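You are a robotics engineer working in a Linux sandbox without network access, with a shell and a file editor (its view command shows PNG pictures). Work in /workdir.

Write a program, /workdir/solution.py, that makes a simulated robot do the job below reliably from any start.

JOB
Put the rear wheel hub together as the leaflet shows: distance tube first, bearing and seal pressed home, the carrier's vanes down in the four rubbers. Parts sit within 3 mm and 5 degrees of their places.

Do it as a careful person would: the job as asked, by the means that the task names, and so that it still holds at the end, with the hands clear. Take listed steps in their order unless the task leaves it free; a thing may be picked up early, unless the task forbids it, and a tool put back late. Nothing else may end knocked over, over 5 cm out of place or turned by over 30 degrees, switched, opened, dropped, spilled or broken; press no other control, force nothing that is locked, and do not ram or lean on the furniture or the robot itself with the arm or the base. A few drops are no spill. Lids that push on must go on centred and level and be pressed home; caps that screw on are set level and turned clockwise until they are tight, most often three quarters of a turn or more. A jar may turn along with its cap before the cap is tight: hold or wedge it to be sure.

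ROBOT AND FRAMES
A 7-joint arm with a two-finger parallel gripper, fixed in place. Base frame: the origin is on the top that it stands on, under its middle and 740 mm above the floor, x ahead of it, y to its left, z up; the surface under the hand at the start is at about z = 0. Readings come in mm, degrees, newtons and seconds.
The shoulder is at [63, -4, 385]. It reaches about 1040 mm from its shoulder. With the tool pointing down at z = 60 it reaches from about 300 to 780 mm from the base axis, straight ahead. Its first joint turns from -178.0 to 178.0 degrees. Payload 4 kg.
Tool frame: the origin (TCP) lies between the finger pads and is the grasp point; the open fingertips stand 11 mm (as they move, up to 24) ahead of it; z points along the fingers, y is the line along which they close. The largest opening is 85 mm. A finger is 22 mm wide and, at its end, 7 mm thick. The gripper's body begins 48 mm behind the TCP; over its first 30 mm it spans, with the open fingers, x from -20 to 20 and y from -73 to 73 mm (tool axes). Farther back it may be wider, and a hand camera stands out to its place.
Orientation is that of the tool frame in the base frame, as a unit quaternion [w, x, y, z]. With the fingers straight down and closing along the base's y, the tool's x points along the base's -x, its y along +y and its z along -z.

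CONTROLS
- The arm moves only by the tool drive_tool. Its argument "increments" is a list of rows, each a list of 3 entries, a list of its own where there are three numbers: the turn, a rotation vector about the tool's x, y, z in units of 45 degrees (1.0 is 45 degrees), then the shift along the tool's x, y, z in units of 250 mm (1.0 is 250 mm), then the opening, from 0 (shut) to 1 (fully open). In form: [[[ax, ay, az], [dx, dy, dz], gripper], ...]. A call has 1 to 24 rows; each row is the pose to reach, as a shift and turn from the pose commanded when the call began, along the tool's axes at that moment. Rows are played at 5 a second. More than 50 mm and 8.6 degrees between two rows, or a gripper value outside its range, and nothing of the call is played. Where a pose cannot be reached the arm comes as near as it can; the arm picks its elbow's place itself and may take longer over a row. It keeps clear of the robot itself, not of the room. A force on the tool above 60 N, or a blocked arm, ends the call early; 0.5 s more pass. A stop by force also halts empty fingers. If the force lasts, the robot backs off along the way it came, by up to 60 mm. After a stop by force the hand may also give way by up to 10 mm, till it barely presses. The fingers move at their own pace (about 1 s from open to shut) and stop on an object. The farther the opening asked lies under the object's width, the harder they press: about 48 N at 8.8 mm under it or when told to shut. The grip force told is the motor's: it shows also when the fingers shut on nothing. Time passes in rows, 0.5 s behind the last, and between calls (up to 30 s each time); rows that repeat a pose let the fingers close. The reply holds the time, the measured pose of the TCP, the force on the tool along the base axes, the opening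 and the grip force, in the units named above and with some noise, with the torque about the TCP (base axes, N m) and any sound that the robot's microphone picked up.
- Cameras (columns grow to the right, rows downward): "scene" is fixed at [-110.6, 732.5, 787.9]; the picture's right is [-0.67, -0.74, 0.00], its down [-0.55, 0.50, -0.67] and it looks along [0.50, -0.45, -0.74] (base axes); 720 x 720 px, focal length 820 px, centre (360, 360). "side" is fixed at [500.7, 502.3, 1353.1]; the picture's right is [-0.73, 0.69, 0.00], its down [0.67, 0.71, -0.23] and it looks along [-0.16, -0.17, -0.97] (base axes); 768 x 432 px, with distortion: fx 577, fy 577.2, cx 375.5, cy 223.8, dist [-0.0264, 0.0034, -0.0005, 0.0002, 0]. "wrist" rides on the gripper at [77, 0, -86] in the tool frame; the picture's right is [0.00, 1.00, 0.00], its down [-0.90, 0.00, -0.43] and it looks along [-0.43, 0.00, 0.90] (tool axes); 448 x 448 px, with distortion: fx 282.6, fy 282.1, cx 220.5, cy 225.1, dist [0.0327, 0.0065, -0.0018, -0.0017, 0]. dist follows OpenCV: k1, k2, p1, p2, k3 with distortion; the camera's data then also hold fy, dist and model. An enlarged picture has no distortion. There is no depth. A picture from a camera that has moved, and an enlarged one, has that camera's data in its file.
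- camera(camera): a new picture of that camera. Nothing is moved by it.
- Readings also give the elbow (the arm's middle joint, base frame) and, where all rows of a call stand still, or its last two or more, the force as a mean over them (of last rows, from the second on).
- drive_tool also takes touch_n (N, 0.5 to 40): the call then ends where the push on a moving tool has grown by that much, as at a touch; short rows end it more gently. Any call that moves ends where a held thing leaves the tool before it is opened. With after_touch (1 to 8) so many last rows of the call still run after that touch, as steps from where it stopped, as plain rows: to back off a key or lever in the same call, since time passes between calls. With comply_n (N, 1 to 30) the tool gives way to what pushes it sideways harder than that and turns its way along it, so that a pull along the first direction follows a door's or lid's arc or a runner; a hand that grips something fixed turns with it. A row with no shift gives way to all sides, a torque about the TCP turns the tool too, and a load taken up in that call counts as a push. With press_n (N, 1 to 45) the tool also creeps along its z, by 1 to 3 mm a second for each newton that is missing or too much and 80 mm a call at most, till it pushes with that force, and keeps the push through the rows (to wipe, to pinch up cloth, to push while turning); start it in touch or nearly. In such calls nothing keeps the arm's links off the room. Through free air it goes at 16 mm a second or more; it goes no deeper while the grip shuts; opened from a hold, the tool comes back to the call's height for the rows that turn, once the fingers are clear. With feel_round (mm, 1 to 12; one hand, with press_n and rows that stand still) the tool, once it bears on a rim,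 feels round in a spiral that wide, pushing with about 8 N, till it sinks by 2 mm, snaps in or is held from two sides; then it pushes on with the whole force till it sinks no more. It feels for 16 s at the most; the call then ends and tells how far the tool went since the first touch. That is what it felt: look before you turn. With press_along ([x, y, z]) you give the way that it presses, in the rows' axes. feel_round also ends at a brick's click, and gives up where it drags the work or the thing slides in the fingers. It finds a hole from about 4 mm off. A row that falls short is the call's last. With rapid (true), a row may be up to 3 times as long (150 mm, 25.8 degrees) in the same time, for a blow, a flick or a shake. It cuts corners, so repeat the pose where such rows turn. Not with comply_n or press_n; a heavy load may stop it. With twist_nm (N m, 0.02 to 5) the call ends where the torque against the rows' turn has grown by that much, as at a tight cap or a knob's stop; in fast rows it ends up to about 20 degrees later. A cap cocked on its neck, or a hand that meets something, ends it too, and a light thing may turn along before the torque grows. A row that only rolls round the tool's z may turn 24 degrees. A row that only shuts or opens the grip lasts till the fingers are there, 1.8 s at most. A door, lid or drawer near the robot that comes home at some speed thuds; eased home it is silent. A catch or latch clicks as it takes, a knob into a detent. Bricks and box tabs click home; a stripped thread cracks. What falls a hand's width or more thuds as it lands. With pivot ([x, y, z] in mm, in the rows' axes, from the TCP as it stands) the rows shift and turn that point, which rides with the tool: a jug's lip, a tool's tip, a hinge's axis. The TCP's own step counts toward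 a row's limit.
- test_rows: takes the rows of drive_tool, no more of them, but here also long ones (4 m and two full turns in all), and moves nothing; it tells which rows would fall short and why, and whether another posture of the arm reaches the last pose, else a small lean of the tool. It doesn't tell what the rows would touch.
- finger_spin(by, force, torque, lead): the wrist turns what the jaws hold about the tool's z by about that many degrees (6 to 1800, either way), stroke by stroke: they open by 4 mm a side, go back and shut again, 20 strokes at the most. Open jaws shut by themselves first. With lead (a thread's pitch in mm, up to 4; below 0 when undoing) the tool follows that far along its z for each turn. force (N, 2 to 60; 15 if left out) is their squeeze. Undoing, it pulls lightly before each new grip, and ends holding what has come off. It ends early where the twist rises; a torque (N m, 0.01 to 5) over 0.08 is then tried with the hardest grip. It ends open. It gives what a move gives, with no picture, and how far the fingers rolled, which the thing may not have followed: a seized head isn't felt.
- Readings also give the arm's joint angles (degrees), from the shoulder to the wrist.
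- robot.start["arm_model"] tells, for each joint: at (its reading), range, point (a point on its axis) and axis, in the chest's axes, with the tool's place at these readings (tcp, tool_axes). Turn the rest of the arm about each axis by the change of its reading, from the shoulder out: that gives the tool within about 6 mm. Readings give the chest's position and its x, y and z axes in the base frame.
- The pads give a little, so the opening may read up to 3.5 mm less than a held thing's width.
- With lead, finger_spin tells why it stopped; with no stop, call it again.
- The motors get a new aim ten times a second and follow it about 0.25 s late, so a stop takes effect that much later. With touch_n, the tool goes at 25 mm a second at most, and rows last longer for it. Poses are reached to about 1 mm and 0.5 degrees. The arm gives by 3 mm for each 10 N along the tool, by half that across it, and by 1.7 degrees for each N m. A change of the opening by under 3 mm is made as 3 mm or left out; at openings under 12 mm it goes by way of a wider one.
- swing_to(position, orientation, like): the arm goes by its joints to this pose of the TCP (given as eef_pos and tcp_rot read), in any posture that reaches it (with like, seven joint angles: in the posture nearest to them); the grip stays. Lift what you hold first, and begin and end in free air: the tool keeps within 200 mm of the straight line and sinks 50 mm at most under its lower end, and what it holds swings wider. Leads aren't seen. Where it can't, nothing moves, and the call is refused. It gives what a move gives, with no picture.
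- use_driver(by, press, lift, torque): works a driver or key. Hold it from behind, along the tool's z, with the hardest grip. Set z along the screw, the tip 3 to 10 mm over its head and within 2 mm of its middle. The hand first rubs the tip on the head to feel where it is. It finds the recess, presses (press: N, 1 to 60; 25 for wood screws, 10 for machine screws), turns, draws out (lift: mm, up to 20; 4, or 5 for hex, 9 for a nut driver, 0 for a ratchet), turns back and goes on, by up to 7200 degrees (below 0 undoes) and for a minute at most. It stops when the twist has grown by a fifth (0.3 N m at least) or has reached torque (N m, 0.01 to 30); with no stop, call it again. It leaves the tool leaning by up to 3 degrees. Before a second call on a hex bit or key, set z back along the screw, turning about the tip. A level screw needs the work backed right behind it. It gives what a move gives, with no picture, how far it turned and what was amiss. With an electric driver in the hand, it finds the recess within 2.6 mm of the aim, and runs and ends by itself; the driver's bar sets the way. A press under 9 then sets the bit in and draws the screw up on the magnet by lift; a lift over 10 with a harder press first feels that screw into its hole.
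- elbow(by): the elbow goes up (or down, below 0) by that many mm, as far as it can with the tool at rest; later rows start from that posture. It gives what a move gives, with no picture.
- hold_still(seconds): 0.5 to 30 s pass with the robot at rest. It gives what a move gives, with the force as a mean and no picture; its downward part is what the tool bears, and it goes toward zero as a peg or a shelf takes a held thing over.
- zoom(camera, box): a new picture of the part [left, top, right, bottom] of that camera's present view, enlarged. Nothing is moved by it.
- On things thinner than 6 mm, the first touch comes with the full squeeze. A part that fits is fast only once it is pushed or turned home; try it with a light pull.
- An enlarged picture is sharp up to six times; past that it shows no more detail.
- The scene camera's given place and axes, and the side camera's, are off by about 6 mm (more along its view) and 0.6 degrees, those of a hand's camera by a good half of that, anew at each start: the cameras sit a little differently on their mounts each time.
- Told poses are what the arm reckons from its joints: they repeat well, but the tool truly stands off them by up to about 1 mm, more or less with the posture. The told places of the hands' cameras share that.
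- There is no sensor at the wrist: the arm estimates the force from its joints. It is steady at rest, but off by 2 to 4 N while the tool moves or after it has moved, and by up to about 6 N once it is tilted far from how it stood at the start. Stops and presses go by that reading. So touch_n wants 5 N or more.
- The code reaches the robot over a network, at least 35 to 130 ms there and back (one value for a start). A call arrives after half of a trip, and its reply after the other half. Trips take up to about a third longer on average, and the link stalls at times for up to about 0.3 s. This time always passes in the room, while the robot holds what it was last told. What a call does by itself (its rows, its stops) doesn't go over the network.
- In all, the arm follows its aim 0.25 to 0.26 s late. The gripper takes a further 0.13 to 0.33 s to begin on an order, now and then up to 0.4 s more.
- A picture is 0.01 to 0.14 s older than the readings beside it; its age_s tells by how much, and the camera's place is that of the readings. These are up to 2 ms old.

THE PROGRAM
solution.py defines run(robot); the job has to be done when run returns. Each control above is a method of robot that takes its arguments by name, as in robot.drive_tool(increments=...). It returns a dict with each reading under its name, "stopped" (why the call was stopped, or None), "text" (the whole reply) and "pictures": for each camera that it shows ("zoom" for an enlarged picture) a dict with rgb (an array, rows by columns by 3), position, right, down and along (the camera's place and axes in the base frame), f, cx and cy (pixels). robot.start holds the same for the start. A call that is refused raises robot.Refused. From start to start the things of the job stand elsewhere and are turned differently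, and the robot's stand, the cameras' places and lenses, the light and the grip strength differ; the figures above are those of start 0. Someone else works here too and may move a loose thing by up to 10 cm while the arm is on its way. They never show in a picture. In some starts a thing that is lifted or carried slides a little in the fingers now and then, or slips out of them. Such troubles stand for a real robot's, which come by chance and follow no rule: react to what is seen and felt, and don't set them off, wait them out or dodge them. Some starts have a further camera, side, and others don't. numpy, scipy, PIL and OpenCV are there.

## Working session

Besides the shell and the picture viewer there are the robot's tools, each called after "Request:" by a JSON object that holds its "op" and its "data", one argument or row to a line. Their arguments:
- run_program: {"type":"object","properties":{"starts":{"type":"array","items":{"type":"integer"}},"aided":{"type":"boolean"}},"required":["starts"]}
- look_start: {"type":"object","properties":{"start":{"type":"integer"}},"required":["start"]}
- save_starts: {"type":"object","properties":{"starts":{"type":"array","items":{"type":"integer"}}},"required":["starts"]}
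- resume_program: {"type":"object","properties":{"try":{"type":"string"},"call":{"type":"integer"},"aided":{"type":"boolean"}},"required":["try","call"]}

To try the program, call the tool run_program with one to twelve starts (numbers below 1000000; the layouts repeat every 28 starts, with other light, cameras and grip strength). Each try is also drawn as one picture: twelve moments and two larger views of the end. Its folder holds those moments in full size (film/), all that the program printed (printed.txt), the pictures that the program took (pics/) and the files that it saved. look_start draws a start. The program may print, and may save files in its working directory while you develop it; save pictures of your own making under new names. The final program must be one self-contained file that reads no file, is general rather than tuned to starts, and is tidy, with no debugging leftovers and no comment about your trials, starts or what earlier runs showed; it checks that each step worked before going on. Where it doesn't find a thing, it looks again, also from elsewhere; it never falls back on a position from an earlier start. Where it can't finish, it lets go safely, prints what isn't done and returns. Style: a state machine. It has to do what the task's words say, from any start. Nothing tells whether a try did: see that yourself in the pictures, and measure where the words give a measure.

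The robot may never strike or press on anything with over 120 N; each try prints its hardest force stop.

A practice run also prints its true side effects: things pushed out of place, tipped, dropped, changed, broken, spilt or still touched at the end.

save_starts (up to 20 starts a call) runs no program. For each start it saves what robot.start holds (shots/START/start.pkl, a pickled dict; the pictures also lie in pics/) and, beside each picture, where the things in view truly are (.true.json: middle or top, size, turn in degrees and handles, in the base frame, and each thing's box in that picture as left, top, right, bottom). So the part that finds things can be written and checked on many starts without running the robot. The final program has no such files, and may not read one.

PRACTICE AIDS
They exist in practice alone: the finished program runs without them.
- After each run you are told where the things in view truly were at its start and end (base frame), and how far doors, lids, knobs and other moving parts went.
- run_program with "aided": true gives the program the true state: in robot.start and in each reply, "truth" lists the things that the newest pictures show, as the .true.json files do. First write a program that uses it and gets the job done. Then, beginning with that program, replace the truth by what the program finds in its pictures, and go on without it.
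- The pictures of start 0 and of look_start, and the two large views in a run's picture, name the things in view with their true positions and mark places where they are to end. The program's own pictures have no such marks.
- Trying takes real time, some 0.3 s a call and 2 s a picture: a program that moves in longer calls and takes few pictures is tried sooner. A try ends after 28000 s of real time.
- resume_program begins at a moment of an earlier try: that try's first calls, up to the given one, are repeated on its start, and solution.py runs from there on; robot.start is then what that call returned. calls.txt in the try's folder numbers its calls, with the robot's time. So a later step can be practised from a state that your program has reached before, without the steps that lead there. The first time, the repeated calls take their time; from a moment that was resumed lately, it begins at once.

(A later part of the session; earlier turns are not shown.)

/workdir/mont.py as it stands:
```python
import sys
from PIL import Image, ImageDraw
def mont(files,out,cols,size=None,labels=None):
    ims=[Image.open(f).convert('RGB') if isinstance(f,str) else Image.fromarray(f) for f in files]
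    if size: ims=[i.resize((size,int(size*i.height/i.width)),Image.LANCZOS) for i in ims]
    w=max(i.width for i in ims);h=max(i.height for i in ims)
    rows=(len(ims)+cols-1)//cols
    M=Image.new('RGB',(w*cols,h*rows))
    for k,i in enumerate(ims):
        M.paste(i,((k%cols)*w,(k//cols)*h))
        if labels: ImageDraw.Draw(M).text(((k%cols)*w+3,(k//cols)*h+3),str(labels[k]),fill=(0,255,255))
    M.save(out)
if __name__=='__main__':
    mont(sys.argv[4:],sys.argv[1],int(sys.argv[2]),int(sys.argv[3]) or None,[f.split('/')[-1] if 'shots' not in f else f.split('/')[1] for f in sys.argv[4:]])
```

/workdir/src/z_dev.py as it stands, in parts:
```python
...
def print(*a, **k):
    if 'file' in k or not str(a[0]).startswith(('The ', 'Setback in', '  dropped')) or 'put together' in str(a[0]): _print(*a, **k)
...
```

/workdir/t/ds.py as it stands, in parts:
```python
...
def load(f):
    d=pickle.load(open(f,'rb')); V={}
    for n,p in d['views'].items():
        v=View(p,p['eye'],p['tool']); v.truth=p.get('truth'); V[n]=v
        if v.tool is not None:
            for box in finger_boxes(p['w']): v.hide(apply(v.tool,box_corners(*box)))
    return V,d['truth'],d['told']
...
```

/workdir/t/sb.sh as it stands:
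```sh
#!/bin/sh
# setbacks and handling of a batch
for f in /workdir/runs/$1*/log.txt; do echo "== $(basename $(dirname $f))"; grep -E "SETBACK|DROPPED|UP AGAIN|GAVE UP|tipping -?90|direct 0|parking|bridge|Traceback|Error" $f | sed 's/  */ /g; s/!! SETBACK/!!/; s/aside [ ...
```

Request:
{"op": "run_program", "data": {
  "starts": [87,88,89,90,91,92,93,94,95,96,97,112],
  "aided": true
}}

```text
start 87: the program ran to its end; ended at 798 s after 571 calls; force stops 0; side effects: none; picture: runs/034_start87/film.png
truly, at the start (base frame, mm): rear wheel hub middle [482.0, 200.0, 39.0], turned -172.0 degrees; long distance tube middle [335.0, 318.0, 28.0], turned 41.0 degrees; sprocket carrier middle [191.0, 208.0, 27.0], turned -9.0 degrees; gold axle collar middle [45.0, 328.0, 13.0], turned 167.0 degrees; black damper rubber middle [645.0, 155.0, 14.0], turned 104.0 degrees; black damper rubber middle [394.0, 370.0, 14.0], turned 162.0 degrees; black damper rubber middle [335.0, 172.0, 14.0], turned 24.0 degrees; black damper rubber middle [484.0, 376.0, 14.0], turned 16.0 degrees; wheel bearing middle [298.0, 395.0, 6.0], turned -95.0 degrees; brown dust seal middle [44.0, 239.0, 5.0], turned -171.0 degrees; leaflet middle [392.0, -73.0, 133.0], turned -175.0 degrees
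truly, at the end (base frame, mm): rear wheel hub middle [483.0, 200.0, 39.0], turned -172.0 degrees; long distance tube middle [482.0, 200.0, 42.0], turned -1.0 degrees; sprocket carrier middle [483.0, 200.0, 93.0], turned 8.0 degrees; gold axle collar middle [483.0, 200.0, 123.0], turned 118.0 degrees; black damper rubber middle [443.0, 195.0, 72.0], turned -172.0 degrees; black damper rubber middle [477.0, 240.0, 72.0], turned 98.0 degrees; black damper rubber middle [523.0, 206.0, 72.0], turned 8.0 degrees; black damper rubber middle [489.0, 161.0, 72.0], turned -82.0 degrees; wheel bearing middle [483.0, 200.0, 76.0], turned -134.0 degrees; brown dust seal middle [483.0, 200.0, 120.0], turned 115.0 degrees; leaflet middle [392.0, -73.0, 133.0], turned -175.0 degrees; white guide shoe middle [830.0, 246.0, 9.0], turned -90.0 degrees; black flange nut middle [840.0, 155.0, 7.0], turned -180.0 degrees
The hub is put together.
clock 798 calls 571 pics 128 real 779

start 88: the program ran to its end; ended at 970 s after 682 calls; force stops 0; side effects: none; picture: runs/034_start88/film.png
truly, at the start (base frame, mm): rear wheel hub middle [426.0, -270.0, 39.0], turned -172.0 degrees; long distance tube middle [725.0, -388.0, 28.0], turned -180.0 degrees; sprocket carrier middle [665.0, -177.0, 27.0], turned -37.0 degrees; gold axle collar middle [80.0, -192.0, 13.0], turned -5.0 degrees; black damper rubber middle [252.0, -243.0, 14.0], turned -72.0 degrees; black damper rubber middle [369.0, -417.0, 14.0], turned -85.0 degrees; black damper rubber middle [100.0, -258.0, 14.0], turned 71.0 degrees; black damper rubber middle [347.0, -117.0, 14.0], turned 164.0 degrees; wheel bearing middle [508.0, -415.0, 6.0], turned 61.0 degrees; brown dust seal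 middle [575.0, -389.0, 5.0], turned -11.0 degrees; white guide shoe middle [-80.0, -246.0, 9.0], turned 90.0 degrees; white guide shoe middle [-130.0, -246.0, 9.0], turned 90.0 degrees
truly, at the end (base frame, mm): rear wheel hub middle [426.0, -270.0, 39.0], turned -172.0 degrees; long distance tube middle [426.0, -269.0, 42.0], turned -136.0 degrees; sprocket carrier middle [427.0, -270.0, 93.0], turned -82.0 degrees; gold axle collar middle [427.0, -271.0, 123.0], turned 47.0 degrees; black damper rubber middle [467.0, -264.0, 72.0], turned 7.0 degrees; black damper rubber middle [432.0, -310.0, 72.0], turned -82.0 degrees; black damper rubber middle [387.0, -276.0, 72.0], turned -172.0 degrees; black damper rubber middle [421.0, -230.0, 72.0], turned 98.0 degrees; wheel bearing middle [426.0, -270.0, 76.0], turned 68.0 degrees; brown dust seal middle [427.0, -270.0, 120.0], turned -6.0 degrees; leaflet middle [457.0, 76.0, 133.0], turned -10.0 degrees
The hub is put together.
clock 970 calls 682 pics 176 real 904

start 89: the program ran to its end; ended at 622 s after 446 calls; force stops 0; side effects: none; picture: runs/034_start89/film.png
truly, at the start (base frame, mm): rear wheel hub middle [416.0, -252.0, 39.0], turned 10.0 degrees; long distance tube middle [507.0, -418.0, 28.0], turned -135.0 degrees; sprocket carrier middle [628.0, -259.0, 27.0], turned 70.0 degrees; gold axle collar middle [335.0, -386.0, 13.0], turned -41.0 degrees; black damper rubber middle [240.0, -214.0, 14.0], turned 67.0 degrees; black damper rubber middle [179.0, -391.0, 14.0], turned 86.0 degrees; black damper rubber middle [505.0, -106.0, 14.0], turned 98.0 degrees; black damper rubber middle [372.0, -92.0, 14.0], turned 165.0 degrees; wheel bearing middle [577.0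, -398.0, 6.0], turned 40.0 degrees; brown dust seal middle [795.0, -399.0, 5.0], turned -123.0 degrees
truly, at the end (base frame, mm): rear wheel hub middle [416.0, -252.0, 39.0], turned 10.0 degrees; long distance tube middle [416.0, -252.0, 42.0], turned -124.0 degrees; sprocket carrier middle [416.0, -252.0, 93.0], turned 99.0 degrees; gold axle collar middle [417.0, -252.0, 123.0], turned -17.0 degrees; black damper rubber middle [456.0, -245.0, 72.0], turned 9.0 degrees; black damper rubber middle [423.0, -292.0, 72.0], turned -80.0 degrees; black damper rubber middle [410.0, -212.0, 72.0], turned 99.0 degrees; black damper rubber middle [377.0, -259.0, 72.0], turned -170.0 degrees; wheel bearing middle [416.0, -252.0, 76.0], turned 48.0 degrees; brown dust seal middle [416.0, -252.0, 120.0], turned -138.0 degrees; leaflet middle [422.0, 85.0, 133.0], turned -4.0 degrees
The hub is put together.
clock 622 calls 446 pics 99 real 632

start 90: the simulator could not run this start; take another

start 91: the program ran to its end; ended at 607 s after 444 calls; force stops 0; side effects: none; picture: runs/034_start91/film.png
truly, at the start (base frame, mm): rear wheel hub middle [460.0, 113.0, 39.0], turned 144.0 degrees; long distance tube middle [586.0, 192.0, 28.0], turned 124.0 degrees; sprocket carrier middle [705.0, 407.0, 27.0], turned 78.0 degrees; gold axle collar middle [499.0, -36.0, 13.0], turned -25.0 degrees; black damper rubber middle [376.0, 211.0, 14.0], turned -56.0 degrees; black damper rubber middle [381.0, -132.0, 14.0], turned 129.0 degrees; black damper rubber middle [585.0, 70.0, 14.0], turned 139.0 degrees; black damper rubber middle [311.0, 7.0, 14.0], turned -49.0 degrees; wheel bearing middle [596.0, 312.0, 6.0], turned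 32.0 degrees; brown dust seal middle [504.0, 322.0, 5.0], turned -60.0 degrees
truly, at the end (base frame, mm): rear wheel hub middle [460.0, 113.0, 39.0], turned 144.0 degrees; long distance tube middle [460.0, 114.0, 42.0], turned 114.0 degrees; sprocket carrier middle [460.0, 113.0, 93.0], turned 54.0 degrees; gold axle collar middle [460.0, 113.0, 123.0], turned -15.0 degrees; black damper rubber middle [436.0, 81.0, 72.0], turned -125.0 degrees; black damper rubber middle [484.0, 146.0, 72.0], turned 53.0 degrees; black damper rubber middle [427.0, 137.0, 72.0], turned 144.0 degrees; black damper rubber middle [493.0, 90.0, 72.0], turned -36.0 degrees; wheel bearing middle [460.0, 113.0, 76.0], turned 41.0 degrees; brown dust seal middle [460.0, 113.0, 120.0], turned -81.0 degrees; leaflet middle [265.0, 370.0, 133.0], turned 48.0 degrees
The hub is put together.
clock 607 calls 444 pics 99 real 607

start 92: the program ran to its end; ended at 606 s after 448 calls; force stops 0; side effects: none; picture: runs/034_start92/film.png
truly, at the start (base frame, mm): rear wheel hub middle [509.0, 175.0, 39.0], turned 45.0 degrees; long distance tube middle [486.0, 21.0, 28.0], turned -31.0 degrees; sprocket carrier middle [626.0, 379.0, 27.0], turned -69.0 degrees; gold axle collar middle [585.0, -4.0, 13.0], turned 84.0 degrees; black damper rubber middle [363.0, 135.0, 14.0], turned -124.0 degrees; black damper rubber middle [325.0, -112.0, 14.0], turned -7.0 degrees; black damper rubber middle [401.0, -3.0, 14.0], turned -142.0 degrees; black damper rubber middle [313.0, 60.0, 14.0], turned -33.0 degrees; wheel bearing middle [608.0, 56.0, 6.0], turned 32.0 degrees; brown dust seal middle [677.0, 146.0, 5.0], turned 172.0 degrees
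truly, at the end (base frame, mm): rear wheel hub middle [509.0, 175.0, 39.0], turned 45.0 degrees; long distance tube middle [509.0, 174.0, 42.0], turned -22.0 degrees; sprocket carrier middle [510.0, 174.0, 93.0], turned -46.0 degrees; gold axle collar middle [510.0, 175.0, 123.0], turned 98.0 degrees; black damper rubber middle [481.0, 203.0, 72.0], turned 135.0 degrees; black damper rubber middle [538.0, 203.0, 72.0], turned 44.0 degrees; black damper rubber middle [538.0, 146.0, 72.0], turned -45.0 degrees; black damper rubber middle [481.0, 146.0, 72.0], turned -135.0 degrees; wheel bearing middle [509.0, 175.0, 76.0], turned 47.0 degrees; brown dust seal middle [510.0, 174.0, 120.0], turned 165.0 degrees; leaflet middle [306.0, 390.0, 133.0], turned 21.0 degrees
The hub is put together.
clock 606 calls 448 pics 99 real 607

start 93: the program ran to its end; ended at 713 s after 504 calls; force stops 0; side effects: none; picture: runs/034_start93/film.png
truly, at the start (base frame, mm): rear wheel hub middle [448.0, -272.0, 39.0], turned 4.0 degrees; long distance tube middle [538.0, -399.0, 28.0], turned 141.0 degrees; sprocket carrier middle [660.0, -207.0, 27.0], turned 132.0 degrees; gold axle collar middle [165.0, -230.0, 13.0], turned 68.0 degrees; black damper rubber middle [269.0, -149.0, 14.0], turned 63.0 degrees; black damper rubber middle [265.0, -285.0, 14.0], turned 171.0 degrees; black damper rubber middle [174.0, -299.0, 14.0], turned -57.0 degrees; black damper rubber middle [468.0, -135.0, 14.0], turned 63.0 degrees; wheel bearing middle [759.0, -372.0, 6.0], turned -20.0 degrees; brown dust seal middle [657.0, -375.0, 5.0], turned -116.0 degrees; leaflet middle [454.0, 41.0, 133.0], turned -10.0 degrees
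truly, at the end (base frame, mm): rear wheel hub middle [379.0, -225.0, 39.0], turned 4.0 degrees; long distance tube middle [380.0, -224.0, 42.0], turned 152.0 degrees; sprocket carrier middle [380.0, -225.0, 93.0], turned 93.0 degrees; gold axle collar middle [380.0, -225.0, 123.0], turned 87.0 degrees; black damper rubber middle [377.0, -185.0, 72.0], turned 93.0 degrees; black damper rubber middle [382.0, -266.0, 72.0], turned -86.0 degrees; black damper rubber middle [420.0, -223.0, 72.0], turned 3.0 degrees; black damper rubber middle [340.0, -228.0, 72.0], turned -176.0 degrees; wheel bearing middle [379.0, -225.0, 76.0], turned -27.0 degrees; brown dust seal middle [380.0, -225.0, 120.0], turned -146.0 degrees; leaflet middle [454.0, 41.0, 133.0], turned -10.0 degrees
The hub is put together.
clock 712 calls 504 pics 112 real 692

start 94: the program ran to its end; ended at 711 s after 525 calls; force stops 0; side effects: none; picture: runs/034_start94/film.png
truly, at the start (base frame, mm): rear wheel hub middle [427.0, -270.0, 39.0], turned 175.0 degrees; long distance tube middle [328.0, -425.0, 28.0], turned -80.0 degrees; sprocket carrier middle [667.0, -177.0, 27.0], turned -67.0 degrees; gold axle collar middle [609.0, -381.0, 13.0], turned 89.0 degrees; black damper rubber middle [266.0, -350.0, 14.0], turned -165.0 degrees; black damper rubber middle [265.0, -269.0, 14.0], turned -95.0 degrees; black damper rubber middle [205.0, -193.0, 14.0], turned -66.0 degrees; black damper rubber middle [194.0, -37.0, 14.0], turned 83.0 degrees; wheel bearing middle [671.0, -355.0, 6.0], turned -54.0 degrees; brown dust seal middle [429.0, -398.0, 5.0], turned 17.0 degrees
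truly, at the end (base frame, mm): rear wheel hub middle [427.0, -270.0, 39.0], turned 175.0 degrees; long distance tube middle [427.0, -270.0, 42.0], turned -53.0 degrees; sprocket carrier middle [427.0, -270.0, 93.0], turned -95.0 degrees; gold axle collar middle [427.0, -270.0, 123.0], turned 84.0 degrees; black damper rubber middle [387.0, -267.0, 72.0], turned 176.0 degrees; black damper rubber middle [467.0, -274.0, 72.0], turned -5.0 degrees; black damper rubber middle [424.0, -310.0, 72.0], turned -95.0 degrees; black damper rubber middle [431.0, -230.0, 72.0], turned 85.0 degrees; wheel bearing middle [427.0, -270.0, 76.0], turned -58.0 degrees; brown dust seal middle [427.0, -270.0, 120.0], turned 55.0 degrees; leaflet middle [469.0, 68.0, 133.0], turned 5.0 degrees
The hub is put together.
clock 711 calls 525 pics 114 real 686

start 95: the program ran to its end; ended at 707 s after 515 calls; force stops 0; side effects: none; picture: runs/034_start95/film.png
truly, at the start (base frame, mm): rear wheel hub middle [418.0, 180.0, 39.0], turned 146.0 degrees; long distance tube middle [726.0, 233.0, 28.0], turned -128.0 degrees; sprocket carrier middle [590.0, 299.0, 27.0], turned 104.0 degrees; gold axle collar middle [559.0, -48.0, 13.0], turned -82.0 degrees; black damper rubber middle [507.0, 33.0, 14.0], turned -58.0 degrees; black damper rubber middle [331.0, -144.0, 14.0], turned 121.0 degrees; black damper rubber middle [370.0, 9.0, 14.0], turned -110.0 degrees; black damper rubber middle [225.0, 15.0, 14.0], turned -45.0 degrees; wheel bearing middle [593.0, 101.0, 6.0], turned 151.0 degrees; brown dust seal middle [778.0, 315.0, 5.0], turned 66.0 degrees
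truly, at the end (base frame, mm): rear wheel hub middle [418.0, 180.0, 39.0], turned 146.0 degrees; long distance tube middle [418.0, 180.0, 42.0], turned -121.0 degrees; sprocket carrier middle [419.0, 180.0, 93.0], turned 56.0 degrees; gold axle collar middle [419.0, 181.0, 123.0], turned -56.0 degrees; black damper rubber middle [396.0, 147.0, 72.0], turned -124.0 degrees; black damper rubber middle [386.0, 203.0, 72.0], turned 146.0 degrees; black damper rubber middle [452.0, 158.0, 72.0], turned -35.0 degrees; black damper rubber middle [441.0, 214.0, 72.0], turned 57.0 degrees; wheel bearing middle [418.0, 180.0, 76.0], turned 163.0 degrees; brown dust seal middle [419.0, 180.0, 120.0], turned 58.0 degrees; leaflet middle [263.0, 337.0, 133.0], turned 47.0 degrees
The hub is put together.
clock 706 calls 515 pics 114 real 696

start 96: the program ran to its end; ended at 545 s after 410 calls; force stops 0; side effects: none; picture: runs/034_start96/film.png
truly, at the start (base frame, mm): rear wheel hub middle [251.0, 407.0, 39.0], turned 19.0 degrees; long distance tube middle [412.0, 611.0, 28.0], turned -58.0 degrees; sprocket carrier middle [199.0, 700.0, 27.0], turned -105.0 degrees; gold axle collar middle [247.0, 137.0, 13.0], turned 37.0 degrees; black damper rubber middle [114.0, 387.0, 14.0], turned 6.0 degrees; black damper rubber middle [280.0, 228.0, 14.0], turned 67.0 degrees; black damper rubber middle [383.0, 194.0, 14.0], turned -13.0 degrees; black damper rubber middle [391.0, 349.0, 14.0], turned -7.0 degrees; wheel bearing middle [345.0, 582.0, 6.0], turned -178.0 degrees; brown dust seal middle [351.0, 648.0, 5.0], turned 179.0 degrees; leaflet middle [-89.0, 462.0, 133.0], turned 100.0 degrees
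truly, at the end (base frame, mm): rear wheel hub middle [251.0, 407.0, 39.0], turned 19.0 degrees; long distance tube middle [251.0, 407.0, 42.0], turned -60.0 degrees; sprocket carrier middle [251.0, 407.0, 93.0], turned -161.0 degrees; gold axle collar middle [251.0, 407.0, 123.0], turned 72.0 degrees; black damper rubber middle [237.0, 445.0, 72.0], turned 110.0 degrees; black damper rubber middle [213.0, 394.0, 72.0], turned -161.0 degrees; black damper rubber middle [289.0, 420.0, 72.0], turned 19.0 degrees; black damper rubber middle [264.0, 369.0, 72.0], turned -70.0 degrees; wheel bearing middle [251.0, 407.0, 76.0], turned -173.0 degrees; brown dust seal middle [251.0, 407.0, 120.0], turned -143.0 degrees; leaflet middle [-89.0, 462.0, 133.0], turned 100.0 degrees
The hub is put together.
clock 545 calls 410 pics 91 real 578

start 97: the program ran to its end; ended at 988 s after 770 calls; force stops 0; side effects: none; picture: runs/034_start97/film.png
truly, at the start (base frame, mm): rear wheel hub middle [456.0, -236.0, 39.0], turned 156.0 degrees; long distance tube middle [676.0, -399.0, 28.0], turned 28.0 degrees; sprocket carrier middle [670.0, -229.0, 27.0], turned 166.0 degrees; gold axle collar middle [191.0, -124.0, 13.0], turned 108.0 degrees; black damper rubber middle [112.0, -227.0, 14.0], turned -125.0 degrees; black damper rubber middle [209.0, -256.0, 14.0], turned 77.0 degrees; black damper rubber middle [297.0, -286.0, 14.0], turned 7.0 degrees; black damper rubber middle [290.0, -116.0, 14.0], turned -106.0 degrees; wheel bearing middle [342.0, -383.0, 6.0], turned -139.0 degrees; brown dust seal middle [514.0, -412.0, 5.0], turned 180.0 degrees; leaflet middle [438.0, 32.0, 133.0], turned -3.0 degrees
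truly, at the end (base frame, mm): rear wheel hub middle [457.0, -237.0, 39.0], turned 156.0 degrees; long distance tube middle [457.0, -237.0, 42.0], turned 31.0 degrees; sprocket carrier middle [457.0, -237.0, 93.0], turned 65.0 degrees; gold axle collar middle [191.0, -124.0, 13.0], turned 108.0 degrees; black damper rubber middle [420.0, -220.0, 72.0], turned 157.0 degrees; black damper rubber middle [494.0, -253.0, 72.0], turned -25.0 degrees; black damper rubber middle [474.0, -200.0, 72.0], turned 65.0 degrees; black damper rubber middle [441.0, -274.0, 72.0], turned -114.0 degrees; wheel bearing middle [457.0, -237.0, 76.0], turned -104.0 degrees; brown dust seal middle [451.0, -250.0, 125.0], turned -161.0 degrees
Not done: dust seal, collar.
clock 980 calls 770 pics 342 real 1165

start 112: the program ran to its end; ended at 594 s after 424 calls; force stops 0; side effects: none; picture: runs/034_start112/film.png
truly, at the start (base frame, mm): rear wheel hub middle [299.0, 231.0, 39.0], turned -96.0 degrees; long distance tube middle [144.0, 176.0, 28.0], turned 48.0 degrees; sprocket carrier middle [112.0, 306.0, 27.0], turned 6.0 degrees; gold axle collar middle [577.0, 142.0, 13.0], turned -50.0 degrees; black damper rubber middle [367.0, 379.0, 14.0], turned -15.0 degrees; black damper rubber middle [294.0, 82.0, 14.0], turned 77.0 degrees; black damper rubber middle [492.0, 261.0, 14.0], turned -90.0 degrees; black damper rubber middle [549.0, 347.0, 14.0], turned 28.0 degrees; wheel bearing middle [432.0, 354.0, 6.0], turned 5.0 degrees; brown dust seal middle [259.0, 386.0, 5.0], turned -133.0 degrees
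truly, at the end (base frame, mm): rear wheel hub middle [299.0, 231.0, 39.0], turned -96.0 degrees; long distance tube middle [298.0, 231.0, 42.0], turned 90.0 degrees; sprocket carrier middle [299.0, 231.0, 93.0], turned -7.0 degrees; gold axle collar middle [299.0, 231.0, 123.0], turned -27.0 degrees; black damper rubber middle [295.0, 191.0, 72.0], turned -96.0 degrees; black damper rubber middle [259.0, 236.0, 72.0], turned 173.0 degrees; black damper rubber middle [339.0, 227.0, 72.0], turned -7.0 degrees; black damper rubber middle [303.0, 271.0, 72.0], turned 83.0 degrees; wheel bearing middle [299.0, 231.0, 76.0], turned 30.0 degrees; brown dust seal middle [299.0, 231.0, 120.0], turned -152.0 degrees; leaflet middle [360.0, -87.0, 133.0], turned -180.0 degrees
The hub is put together.
clock 594 calls 424 pics 90 real 582
```

```bash
cd /workdir && t/sb.sh 034 12; awk '/FIND_PART dust seal/{f=1} f' runs/034_start97/log.txt | grep -v "note " | cut -c1-200 | head -50; grep -c "INSERT collar" runs/034_*/log.txt
```

```text
== 034_start112
== 034_start87
 498.6 grasp yaw 90 pitch 16 tipping 0 w 21 direct 0 t0.0 gaps 65 34 solid 8
 506.1 parking [458. 374.9 4.5] up [-0. -0. 1.] of 103 strain 0.0 t0.2 gaps 54 16 solid 53
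 630.2 !! it is not in the fingers
 645.9 !! the fingers do not feel it in its seat
 673.0 grasp yaw 80 pitch 37 tipping -90 w 25 direct 0 t0.0 gaps 88 54 solid 163
 679.9 parking [458.2 374.9 12.5] up [-0. -0. -1.] of 107 strain 1.3 t0.2 gaps 96 99 solid 16
== 034_start88
 74.5 !! it is not in the fingers
 152.5 grasp yaw -0 pitch 0 tipping 0 w 55 direct 0 t0.0 gaps 21 23 solid 33
 156.0 parking [ 575.8 -319.7 10. ] up [-0.3 -0.9 0. ] of 168 strain 0.0 t0.5 gaps 44 44 solid 34
 200.7 grasp yaw -110 pitch 37 tipping -90 w 20 direct 0 t0.0 gaps 23 99 solid 27
 204.2 parking [ 650.9 -344.7 27.5] up [-0. 0. 1.] of 171 strain 0.0 t0.2 gaps 20 19 solid 15
 392.2 !! it is not in the fingers
 404.3 bridge [0. 0. 1.] [(1085, 0.08), (1157, 0.61)] 0 tilt 0
 409.0 grasp yaw 251 pitch 10 tipping 0 w 73 direct 0 t0.0 gaps 39 98 solid 80
 413.7 parking [ 251.3 -369.7 14. ] up [0. 0. 1.] of 82 strain 0.0 t0.1 gaps 53 47 solid 57
 462.8 bridge [0. 0. 1.] [(1054, 0.09), (1161, 0.65)] 0 tilt 0
 521.9 bridge [0. 0. 1.] [(1054, 0.1), (1148, 0.61)] 0 tilt 0
 586.4 bridge [0. 0. 1.] [(1035, 0.1), (1155, 0.64)] 0 tilt 0
== 034_start89
 476.9 grasp yaw 330 pitch -28 tipping 0 w 21 direct 0 t0.0 gaps 99 14 solid 162
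 481.3 parking [ 591.5 -201.9 4.5] up [0. 0. 1.] of 119 strain 0.0 t0.2 gaps 99 38 solid 12
== 034_start91
 337.6 grasp yaw 304 pitch 0 tipping 0 w 73 direct 0 t0.0 gaps 60 28 solid 21
 341.4 parking [ 385. -111.9 14. ] up [0. 0. 1.] of 102 strain 0.0 t0.1 gaps 99 37 solid 92
== 034_start92
 214.4 grasp yaw 56 pitch 0 tipping 0 w 73 direct 0 t0.0 gaps 54 41 solid 21
 218.6 parking [409.2 -0.2 14. ] up [0. 0. 1.] of 38 strain 0.0 t0.0 gaps 20 20 solid 57
== 034_start93
 10.7 !! the hub is not where it was
 124.0 grasp yaw 330 pitch -16 tipping 0 w 37 direct 0 t0.0 gaps 77 38 solid 221
 128.5 parking [ 529.6 -400.4 6. ] up [ 0. -0. 1.] of 52 strain 0.0 t0.1 gaps 84 69 solid 64
 436.9 grasp yaw 243 pitch 0 tipping 0 w 73 direct 0 t0.0 gaps 43 14 solid 21
 440.9 parking [ 229.5 -325.7 14. ] up [0. 0. 1.] of 45 strain 0.0 t0.0 gaps 49 43 solid 35
== 034_start94
 156.7 grasp yaw 294 pitch 16 tipping 0 w 73 direct 0 t0.0 gaps 54 11 solid 46
 168.1 parking [ 351.8 -418.6 14. ] up [-0. -0. 1.] of 41 strain 0.0 t0.1 gaps 48 32 solid 38
 395.5 grasp yaw 533 pitch -28 tipping 0 w 25 direct 0 t0.0 gaps 29 -19 solid 33
 401.1 parking [ 326.6 -418.6 14. ] up [-0. 0. 1.] of 62 strain 0.0 t0.1 gaps 66 84 solid 31
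 526.9 !! it is no longer where it was
== 034_start95
 359.0 grasp yaw 405 pitch 28 tipping 0 w 25 direct 0 t0.0 gaps 63 41 solid 28
 364.6 parking [393. -19.1 14. ] up [-0. 0. 1.] of 102 strain 0.0 t0.1 gaps 66 33 solid 67
 479.1 !! it is no longer where it was
 553.6 grasp yaw 30 pitch -16 tipping 0 w 21 direct 0 t0.0 gaps 99 76 solid 191
 557.8 parking [494. 5.8 4.5] up [0. 0. 1.] of 174 strain 0.0 t0.2 gaps 47 61 solid 44
== 034_start96
 0.9 !! a move was stopped in row 2: the arm was blocked (arm near the robot's body); the commanded pose is now the measured one
== 034_start97
 373.4 grasp yaw 325 pitch 16 tipping 0 w 25 direct 0 t0.0 gaps 93 32 solid 48
 383.9 parking [ 331.6 -386.3 14. ] up [ 0. -0. 1.] of 72 strain 0.0 t0.1 gaps 63 27 solid 68
 511.6 !! it is not in the fingers
 564.2 !! it cannot be made out in the hand
 568.1 !! it cannot be made out in the hand
 610.7 !! it is not in the fingers
 752.5 !! it does not show in its seat
 690.4 FIND_PART dust seal call 494
 694.1    travel [ 477.8 -505.1  299.8] y-111.9 l0.2 q [-44  55  22  40 -18  88 -54]
 694.1    fit_standing dust seal [ 514.1 -412.2    9. ] y0.0 l0.0 moved [1.9 2.7 0. ] s0.80 err [ 0.1 -0.2 -0.5] yaw 180.0 tilt 0 f084
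 694.1 PLAN_GRASP dust seal call 497
 697.8    travel [ 478.5 -379.4  300.4] y-42.1 l14.9 q [-38  30   6  89  -5  47   4]
 697.8    grasp yaw 315 pitch 0 tipping 0 w 10 aside -12 direct 1 t0.0 gaps 99 62 solid 40
 697.8 APPROACH dust seal call 499
 701.9    travel [ 522.6 -403.2   94.6] y-44.7 l0.2 q [-38  60   7  67  -7  53   1]
 701.9    fit_standing dust seal [ 513.9 -412.1    9. ] y0.0 l0.0 moved [-0.2  0.1  0. ] s0.79 err [-0.1 -0.1 -0.5] yaw 180.0 tilt 0 f085
 703.1    settle res [-0.  -0.1  0.5] [ 0.1 -0.1 -0.3]
 706.7    lower left 0.6 push -0.4 at [ 522.8 -403.4   41.1] off [ 0.  -0.1] 
 706.7    fit_standing dust seal [ 514.  -412.2    9. ] y0.0 l0.0 moved [ 0.1 -0.   0. ] s0.75 err [-0.  -0.2 -0.5] yaw 180.0 tilt 0 f086
 707.9    settle res [ 0.2 -0.2  0.9] [ 0.1 -0.1 -0.3]
 709.5    lower left 0.5 push -0.3 at [ 522.5 -403.1   27.6] off [-0.3  0.2] 
 709.5 TAKE dust seal call 507
 711.4    grip (0.0,) w 10.1 f 41 
 712.6 CARRY dust seal call 509
 715.2    fit_held dust seal [ 514.2 -411.7  185.9] y0.0 l0.1 moved [-0.3  0.7  0. ] s0.73 err [ 0.1  0.3 -0.6] yaw 179.0 tilt 1 f087
 715.2 ALIGN dust seal call 511
 718.9    travel [ 462.5 -225.6  167.5] y-24.2 l0.3 q [-29  38   1 102  -1  41   6]
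 723.0    settle res [-0.1  0.7  0.4] [-0.1 -0.1  0.1]
 723.0    fit_held dust seal [ 457.4 -237.1  136.6] y20.5 l0.2 moved [ 0.  0. -0.] s0.72 err [-0.7 -0.1  0.1] yaw -161.0 tilt 1 f088
 723.0    fit_standing hub with its carrier [ 457.6 -236.8  120. ] y-24.5 l0.0 moved [ 0.3 -0.3  0. ] s0.48 err [  0.6   0.2 -33. ] yaw 65.0 tilt 0 f089
 724.5    settle res [0.2 0.3 0.3] [-0.1 -0.1  0.1]
 724.5 INSERT dust seal call 519
 726.6    lower left 1.3 push -0.9 at [ 462.7 -225.7  145.8] off [-0.3 -0. ] 
 726.6 LET_GO dust seal call 520
 728.2    grip (17.9,) w 17.9 f 0 
 729.4 PRESS_HOME dust seal call 522
 734.5    settle res [ 0.1 -0.4  0.4] [-0.  -0.2  0.1]
 737.4    lower left 4.3 push 0.0 at [ 457.8 -236.8  147.4] off [ 0.2 -0. ] stopped in row 11: the force o
 740.0    press (30,) z 143.6 push 30.4  
 742.6    press (45,) z 143.7 push 44.1  
 746.7    press (54,) z 143.7 push 52.0  
 747.8    ~ drive_tool heard  stop stopped in row 4: the held thing left the tool; the commanded pose is now the measured one w 22.2 [457.8, -236.7, 156.7]
 748.8 INSPECT_HUB dust seal call 534
 752.5    travel [ 414.9 -210.8  300.5] y-30.9 l15.0 q [-29  12   3 117  -2  36   2]
 752.5    fit_standing hub with its carrier [ 457.2 -236.4  120. ] y-24.5 l0.0 moved [-0.4  0.3  0. ] s0.72 err [  0.2   0.6 -33. ] yaw 65.0 tilt 0 f090
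 752.5    fit_standing dust seal [ 456.9 -237.4  124.3] y-24.5 l0.0 moved [-0.4 -0.9  0. ] s0.61 err [ 5.9 12.6 -5.2] yaw -161.0 tilt 0 f091
 752.5 !! SETBACK it does not show in its seat
 752.5 RECOVER dust seal call 537
 753.9    grip (22,) w 22.2 f 0 
 755.5    grip (28.2,) w 28.5 f 0 
 755.5 INSPECT_HUB dust seal call 539
 756.6    travel [ 415.1 -211.   300.4] y-30.8 l15.1 q [-29  12   3 117  -2  36   2]
 756.6    fit_standing hub with its carrier [ 457.3 -236.6  120. ] y-24.5 l0.0 moved [ 0.1 -0.2  0. ] s0.72 err [  0.3   0.4 -33. ] yaw 65.0 tilt 0 f092
 756.6    fit_standing dust seal [ 457.  -237.5  124.3] y-24.5 l0.0 moved [-0.3 -0.9  0. ] s0.62 err [ 6.  12.5 -5.2] yaw -161.0 tilt 0 f093
 756.6 FIND_PART dust seal call 541
 758.2    travel [ 481.3 -250.9  299.9] y-30.9 l10.0 q [-29  24   3  98  -2  48   2]
 766.4    travel [ 735.1 -243.1  300.4] y-19.8 l14.9 q [-20  51   1  48  -1  66   1]
runs/034_start112/log.txt:1
runs/034_start87/log.txt:1
runs/034_start88/log.txt:1
runs/034_start89/log.txt:1
runs/034_start91/log.txt:1
runs/034_start92/log.txt:1
runs/034_start93/log.txt:1
runs/034_start94/log.txt:2
runs/034_start95/log.txt:1
runs/034_start96/log.txt:1
runs/034_start97/log.txt:0
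```

```bash
cd /workdir && ls runs/034_start97/film | head -20; python3 mont.py /tmp/m.png 3 448 runs/034_start97/f087*.jpg runs/034_start97/f088*.jpg runs/034_start97/f091*.jpg; awk '$1>500 && $1<692' runs/034_start97/log.txt | grep -v "note \|settle" | cut -c1-180 | head -60
```

```text
00_0s.png
01_35s.png
02_72s.png
03_122s.png
04_169s.png
05_236s.png
06_324s.png
07_450s.png
08_591s.png
09_731s.png
10_855s.png
11_988s.png
 502.9    lower left -0.8 push -1.2 at [ 670.2 -228.6   79. ] off [ 0.3 -0.1] 
 502.9    fit_standing sprocket carrier [ 670.1 -228.5   54. ] y-14.6 l0.0 moved [ 0.1 -0.1  0. ] s0.59 err [0.1 0.5 0. ] yaw 166.0 tilt 0 f060
 502.9    turn -14.6 s0.66
 507.0    lower left -0.5 push -2.6 at [ 670.  -228.8   60.9] off [-0.1 -0.3] 
 507.0 TAKE sprocket carrier call 356
 508.8    grip (0.0,) w 48.0 f 41 
 510.0 CARRY sprocket carrier call 358
 511.6    ~ drive_tool heard  stop stopped in row 5: the held thing left the tool; the commanded pose is now the measured one w 16.8 [669.9, -228.0, 160.5]
 511.6 !! SETBACK it is not in the fingers
 511.6 RECOVER sprocket carrier call 359
 512.8    grip (0.0,) w 0.0 f 33 
 514.4    grip (6.0,) w 5.9 f 0 
 516.6 INSPECT_HUB sprocket carrier call 362
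 519.1    travel [ 413.8 -211.1  299.4] y-30.6 l15.1 q [-33  12  -3 117   1  36   0]
 519.1    fit_standing hub [ 456.7 -235.9   78. ] y-24.1 l0.0 moved [0.2 0.5 0. ] s0.58 err [-0.3  1.1 -0. ] yaw 156.0 tilt 0 f061
 519.1    turn -24.1 s0.87
 519.1 FIND_PART sprocket carrier call 364
 521.8    travel [641.  -73.9 300.3] y-7.5 l0.3 q [-12  43 -10  63   7  75  -5]
 521.8    fit_standing sprocket carrier [573.  -48.8  54. ] y0.0 l0.0 moved [-0.3  0.4  0. ] s0.14 err [-93.  186.2   0. ] yaw 167.0 tilt 0 f062
 521.8    turn 34.3 s0.03
 523.7    travel [663.5 -41.1 300. ] y-4.0 l0.1 q [ -9  46 -10  58   8  77  -4]
 526.4    travel [ 715.9 -245.4  300. ] y-20.4 l10.0 q [-23  53  -6  44   5  74  -2]
 536.6    travel [ 703.2 -192.6  299.6] y48.8 l5.0 q [-24  57 -19  37  12  85  62]
 536.6    fit_standing sprocket carrier [ 666.5 -234.8   54. ] y0.0 l0.0 moved [-0.5  0.2  0. ] s0.63 err [0.5 0.2 0. ] yaw 167.0 tilt 0 f063
 536.6    turn -13.0 s0.87
 536.6 PLAN_GRASP sprocket carrier call 383
 540.4    travel [ 620.9 -217.1  300. ] y-21.1 l15.0 q [-24  34  -5  81   4  50  -3]
 540.4    grasp yaw -13 pitch 0 tipping 0 w 48 aside 0 direct 1 t0.0 gaps 99 88 solid 82
 540.4 APPROACH sprocket carrier call 385
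 544.1    travel [ 666.6 -234.8   91.2] y-12.9 l0.1 q [-23  65  -4  56   5  59   6]
 544.1    fit_standing sprocket carrier [ 666.7 -235.2   54. ] y-13.0 l0.0 moved [ 0.2 -0.4  0. ] s0.59 err [ 0.7 -0.2  0. ] yaw 167.0 tilt 0 f064
 544.1    turn -13.2 s0.73
 547.0    lower left -0.8 push -0.4 at [ 666.2 -234.8   79. ] off [-0.5  0.4] 
 547.0    fit_standing sprocket carrier [ 666.2 -235.3   54. ] y-13.2 l0.0 moved [-0.5 -0.   0. ] s0.60 err [ 0.2 -0.3  0. ] yaw 167.0 tilt 0 f065
 547.0    turn -13.2 s0.68
 551.0    lower left -0.6 push -3.0 at [ 666.2 -235.5   60.8] off [ 0.  -0.2] 
 551.0 TAKE sprocket carrier call 394
 552.8    grip (0.0,) w 48.0 f 41 
 554.0 CARRY sprocket carrier call 396
 556.3    fit_held sprocket carrier [ 665.8 -235.   198.1] y-13.0 l0.3 moved [ 0.5 -0.1 -0. ] s0.57 err [-0.3  0.1  0.1] yaw 167.0 tilt 0 f066
 556.3 ALIGN sprocket carrier call 398
 561.1    travel [ 396.9 -209.   166.8] y-24.1 l0.2 q [-35  33  -4 114   3  33   5]
 561.1    fit_standing hub [ 456.2 -236.5   78. ] y-24.1 l0.0 moved [-0.5 -0.6  0. ] s0.59 err [-0.8  0.5 -0. ] yaw 156.0 tilt 0 f067
 561.1    turn -24.1 s0.88
 564.2    fit_held sprocket carrier [ 457.3 -236.4  147.5] y-26.1 l0.3 moved [ 1.1 -0.3 -0. ] s0.28 err [ 1.2 -0.3  2.5] yaw 151.0 tilt 1 f068
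 564.2 !! SETBACK it cannot be made out in the hand
 564.2 RECOVER sprocket carrier call 404
 566.7    grip (0.0,) w 47.6 f 40 
 566.7 CARRY sprocket carrier call 405
 568.1    fit_held sprocket carrier [ 456.8 -236.7  198. ] y-26.1 l0.3 moved [ 0.6 -0.2 -0. ] s0.22 err [ 0.7 -0.5  3. ] yaw 151.0 tilt 1 f069
 568.1 !! SETBACK it cannot be made out in the hand
 568.1 RECOVER sprocket carrier call 407
 570.6    grip (0.0,) w 47.6 f 40 
 570.6 CARRY sprocket carrier call 408
 570.6 PARK sprocket carrier call 408
 574.2    travel [ 665.7 -234.8  126.4] y-13.2 l0.2 q [-23  62  -5  56   5  62   5]
 578.7    lower left 10.5 push -8.1 at [ 665.9 -234.9   63.9] off [209.8   1.6] stopped in row 19: the force o
 580.3    grip (61,) w 61.6 f 0 
 581.5 INSPECT_HUB sprocket carrier call 413
 587.0    travel [ 413.8 -211.3  299.5] y-30.6 l14.9 q [-32  12  -1 117   0  36   0]
```

View /tmp/m.png

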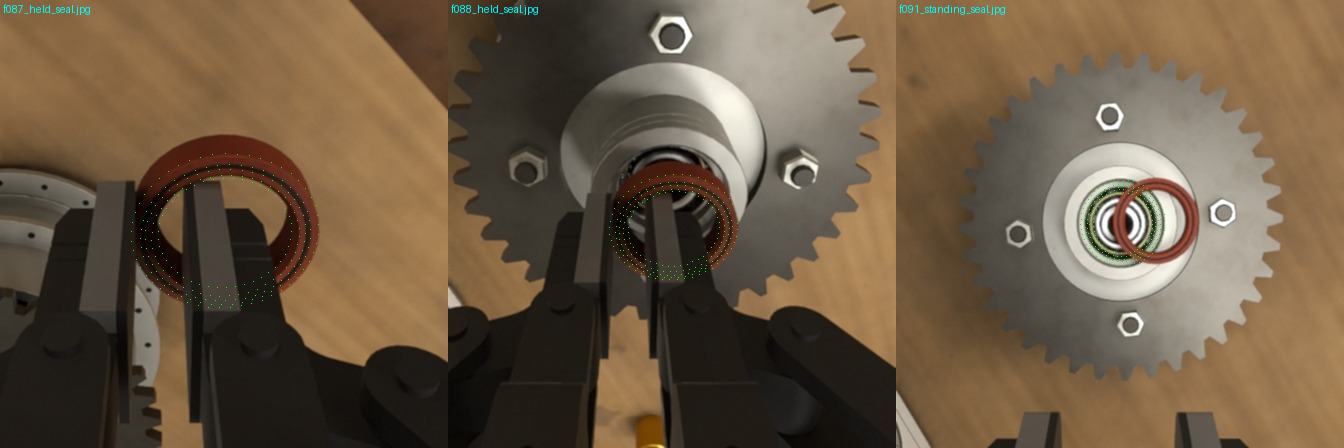

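```bash
cd /workdir && head -12 runs/034_start96/log.txt | cut -c1-260; head -5 runs/026_start68/log.txt | cut -c1-200; head -3 runs/034_start96/calls.txt; awk '$1>618 && $1<675' runs/034_start87/log.txt | grep -v "note \|settle" | cut -c1-180 | head -30; awk '/ALIGN collar/{f=1} f' runs/034_start94/log.txt | grep -E "lower|fit_" | cut -c1-150
```

```text
   0.0 FIND_HUB distance tube call 2
   0.9    ~ drive_tool heard  stop stopped in row 2: the arm was blocked (arm near the robot's body); the commanded pose is now the measured one w 85.2 [-59.1, 455.9, 290.9]
   0.9 !! SETBACK a move was stopped in row 2: the arm was blocked (arm near the robot's body); the commanded pose is now the measured one
   0.9 RECOVER distance tube call 3
   2.0    grip (85.0,) w 85.2 f 0 
   3.2    grip (91.2,) w 85.2 f 0 
   4.1 FIND_HUB distance tube call 6
   8.4    travel [278.7 445.1 300.5] y63.9 l5.1 q [72 27 12 92 -7 57  6]
   8.4 CALIBRATE distance tube call 9
  10.9    travel [249.  409.9 200.3] y65.3 l0.1 q [ 72  34  11 103  -9  44   8]
  12.6    travel [248.7 410.  124.8] y65.3 l0.1 q [ 71  42   8 106 -10  33  10]
  17.5    travel [248.7 410.4 125.7] y155.2 l0.1 q [ 65  42   0 105   0  33  90]
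   0.0 FIND_HUB distance tube call 2
   5.5    travel [266.8 450.7 299.8] y65.2 l5.2 q [ 77  28  18  92 -10  57   9]
   5.5 CALIBRATE distance tube call 6
   8.0    travel [252.6 410.4 199.4] y64.8 l0.3 q [ 74  34  14 102 -12  45  11]
   9.7    travel [252.7 410.4 124.5] y64.8 l0.3 q [ 72  42  11 105 -14  34  13]
1 0.1 s camera
2 0.1 s camera
3 0.9 s drive_tool
 623.1    lower left -0.0 push 1.6 at [ 44.4 328.3  39.1] off [ 0.  -0.4] 
 623.1 TAKE collar call 450
 625.1    grip (0.0,) w 24.9 f 44 
 626.3 CARRY collar call 452
 628.7    fit_held collar [ 44.2 329.1 189.9] y0.0 l0.5 moved [ 0.1 -0.1 -0. ] s0.79 err [0.1 0.1 0.4] yaw 167.0 tilt 1 f078
 628.7 ALIGN collar call 454
 630.2    ~ drive_tool heard thud
 630.2 !! SETBACK it is not in the fingers
 630.2 RECOVER collar call 455
 631.3    grip (0.0,) w 0.0 f 35 
 632.9    grip (6.0,) w 6.1 f 0 
 634.7 INSPECT_HUB collar call 458
 637.4    travel [438.3 177.7 300.2] y25.4 l15.1 q [ 27  12   3 116  -2  36   2]
 637.4    fit_standing hub with its carrier [483.5 200.  120. ] y8.1 l0.0 moved [0.1 0.  0. ] s0.86 err [  0.5   0.  -33. ] yaw 8.0 tilt 0 f079
 637.4    fit_standing collar [482.6 201.6 135.3] y8.1 l0.0 moved [-0.9  1.6  0. ] s0.78 err [ 364.6 -191.4  110.8] yaw 169.0 tilt 90 f080
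 637.4 PRESS_HOME collar call 460
 645.9    lower left 0.0 push -0.2 at [483.2 199.9 154.4] off [-0.3 -0.1] 
 645.9 !! SETBACK the fingers do not feel it in its seat
 645.9 RECOVER collar call 466
 647.2    grip (0.0,) w 0.0 f 36 
 648.7    grip (6.0,) w 6.1 f 0 
 651.1 INSPECT_HUB collar call 469
 652.4    travel [438.1 178.8 300. ] y25.5 l15.2 q [ 28  13   3 116  -2  36   2]
 652.4    fit_standing hub with its carrier [483.2 199.9 120. ] y8.1 l0.0 moved [-0.2 -0.1  0. ] s0.86 err [  0.2  -0.1 -33. ] yaw 8.0 tilt 0 f081
 652.4 FIND_PART collar call 471
 655.3    travel [165.9 351.7 299.7] y73.2 l10.1 q [ 57  10 -19 119   6  42  -6]
 663.9    travel [128.6 481.5 299.9] y81.6 l0.2 q [ 70  31 -18  87  10  64  -9]
 663.9    blob collar [117.1 394.7  12.4] up [-0.2 -1.   0. ] s0.86 err [-0.9  1.7  0.4] yaw 169.0 tilt 90 f082
 663.9    fit_standing collar [117.1 393.8  25. ] y0.0 l0.0 moved [-0.2 -0.1  0. ] s0.27 err [-0.9  0.8  0.5] yaw 169.0 tilt 90 f083
 666.3    travel [113.3 370.3 299.6] y81.6 l10.1 q [ 64  11 -21 118   7  42  -7]
 677.8    fit_held collar [ 426.1 -269.   157.9] y-5.1 l0.4 moved [-0.  0.  0.] s0.82 err [0.2 1.  0.4] yaw 83.0 tilt 0 f085
 677.8    fit_standing hub with its carrier [ 427.4 -269.3  120. ] y-5.1 l0.0 moved [ 0.3 -0.3  0. ] s0.61 err [  0.4   0.7 -33. ] yaw -95.0 tilt 0 f0
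 677.8    fit_standing dust seal [ 427.1 -269.2  124.3] y-5.1 l0.0 moved [-0.3  0.1  0. ] s0.77 err [ 0.1  0.8 -0.2] yaw 55.0 tilt 0 f087
 682.4    lower left 13.1 push 1.6 at [ 428.3 -269.2  161.8] off [0.9 0. ] stopped in row 9: the force on
 687.5    fit_held collar [ 426.9 -268.8  157. ] y-5.2 l0.5 moved [0. 0. 0.] s0.84 err [-0.   1.2  0.5] yaw 83.0 tilt 0 f088
 687.5    fit_standing hub with its carrier [ 427.4 -269.2  120. ] y-5.1 l0.0 moved [0.2 0.  0. ] s0.60 err [  0.4   0.8 -33. ] yaw -95.0 tilt 0 f089
 687.5    fit_standing dust seal [ 427.  -269.2  124.3] y-5.1 l0.0 moved [-0.4  0.1  0. ] s0.81 err [-0.   0.8 -0.2] yaw 55.0 tilt 0 f090
 692.7    lower left 0.9 push 0.8 at [ 426.9 -268.9  149.6] off [ 0.3 -0.2] stopped in row 17: the force o
 704.0    lower left 4.5 push 8.2 at [ 426.8 -269.8  158.9] off [-0.2 -0.6] 
 711.1    fit_standing hub with its carrier [ 426.9 -268.7  120. ] y-5.1 l0.0 moved [-0.   0.4  0. ] s0.82 err [ -0.1   1.3 -33. ] yaw -95.0 tilt 0 f0
 711.1    fit_standing collar [ 426.9 -268.6  135.3] y-5.1 l0.0 moved [-0.1  0.1  0. ] s0.95 err [-0.1  1.4 -0.2] yaw 84.0 tilt 0 f092
```

```bash
cd /workdir && ls runs/034_start96/ runs/034_start96/pics | head -20; python3 - <<'E'
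import pickle
s=pickle.load(open('/workdir/shots/12/start.pkl','rb')); print(s['eef_pos'],s['tcp_rot'],s['joint angles'],s['elbow'])
for i in range(14):
    s=pickle.load(open('/workdir/shots/%d/start.pkl'%i,'rb')); print(i,s['eef_pos'],s['joint angles'])
E
grep -l "near the robot" runs/0[23]*/log.txt; python3 mont.py /tmp/m.png 2 600 runs/034_start96/film/00_0s.png $(ls runs/034_start96/pics/*scene*.png | head -1)
```

```text
runs/034_start96/:
calls.txt
f001_standing_hub.jpg
f002_standing_hub.jpg
f003_standing_hub.jpg
f004_standing_hub.jpg
f005_standing_hub.jpg
f006_standing_hub.jpg
f007_standing_hub.jpg
f008_standing_hub.jpg
f009_standing_tube.jpg
f010_standing_tube.jpg
f011_standing_tube.jpg
f012_held_tube.jpg
f013_held_tube.jpg
f014_standing_hub.jpg
f015_standing_hub.jpg
f016_standing_tube.jpg
f017_standing_bearing.jpg
f018_standing_bearing.jpg
[557.9, 271.9, 268.8] [0.001, 0.001, 1.0, 0.0] [17.1, 43.5, -22.4, 71.1, 16.4, 68.4, 140.1] [337.0, 78.9, 692.0]
0 [424.2, 353.5, 274.7] [39.0, 33.9, -8.2, 85.1, 5.3, 61.4, 131.7]
1 [272.7, -370.1, 368.9] [-57.5, 18.1, 3.8, 91.7, -1.2, 70.3, -118.5]
2 [479.0, 91.1, 326.7] [-25.0, 32.0, -57.6, 94.9, 28.5, 69.3, 140.9]
3 [218.8, 404.9, 355.6] [64.0, 20.0, -6.1, 91.6, 2.2, 68.4, 109.4]
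4 [246.1, -388.6, 347.5] [-61.2, 19.6, 4.7, 93.6, -1.8, 66.8, -113.6]
5 [154.0, -487.9, 281.5] [-72.9, 31.8, 10.0, 87.4, -6.0, 61.4, -95.8]
6 [372.6, 395.9, 322.6] [46.1, 30.7, -8.9, 81.2, 4.8, 68.4, 124.5]
7 [224.0, 394.8, 300.5] [63.8, 22.4, -4.8, 99.1, 2.2, 58.5, 110.6]
8 [490.8, 220.0, 338.4] [6.2, 30.9, -33.7, 83.2, 17.5, 71.2, 138.2]
9 [182.2, -422.1, 360.9] [-70.9, 20.1, 4.4, 90.4, -1.6, 69.6, -104.4]
10 [172.9, -496.6, 265.7] [-77.3, 34.3, 0.1, 85.7, -0.1, 60.0, -102.6]
11 [471.6, -270.2, 360.2] [-18.6, 27.7, 23.8, 80.3, -11.2, 74.2, -137.1]
12 [557.9, 271.9, 268.8] [17.1, 43.5, -22.4, 71.1, 16.4, 68.4, 140.1]
13 [233.7, -456.6, 314.9] [-68.0, 28.7, 2.1, 85.6, -1.1, 65.7, -109.8]
runs/034_start96/log.txt
```

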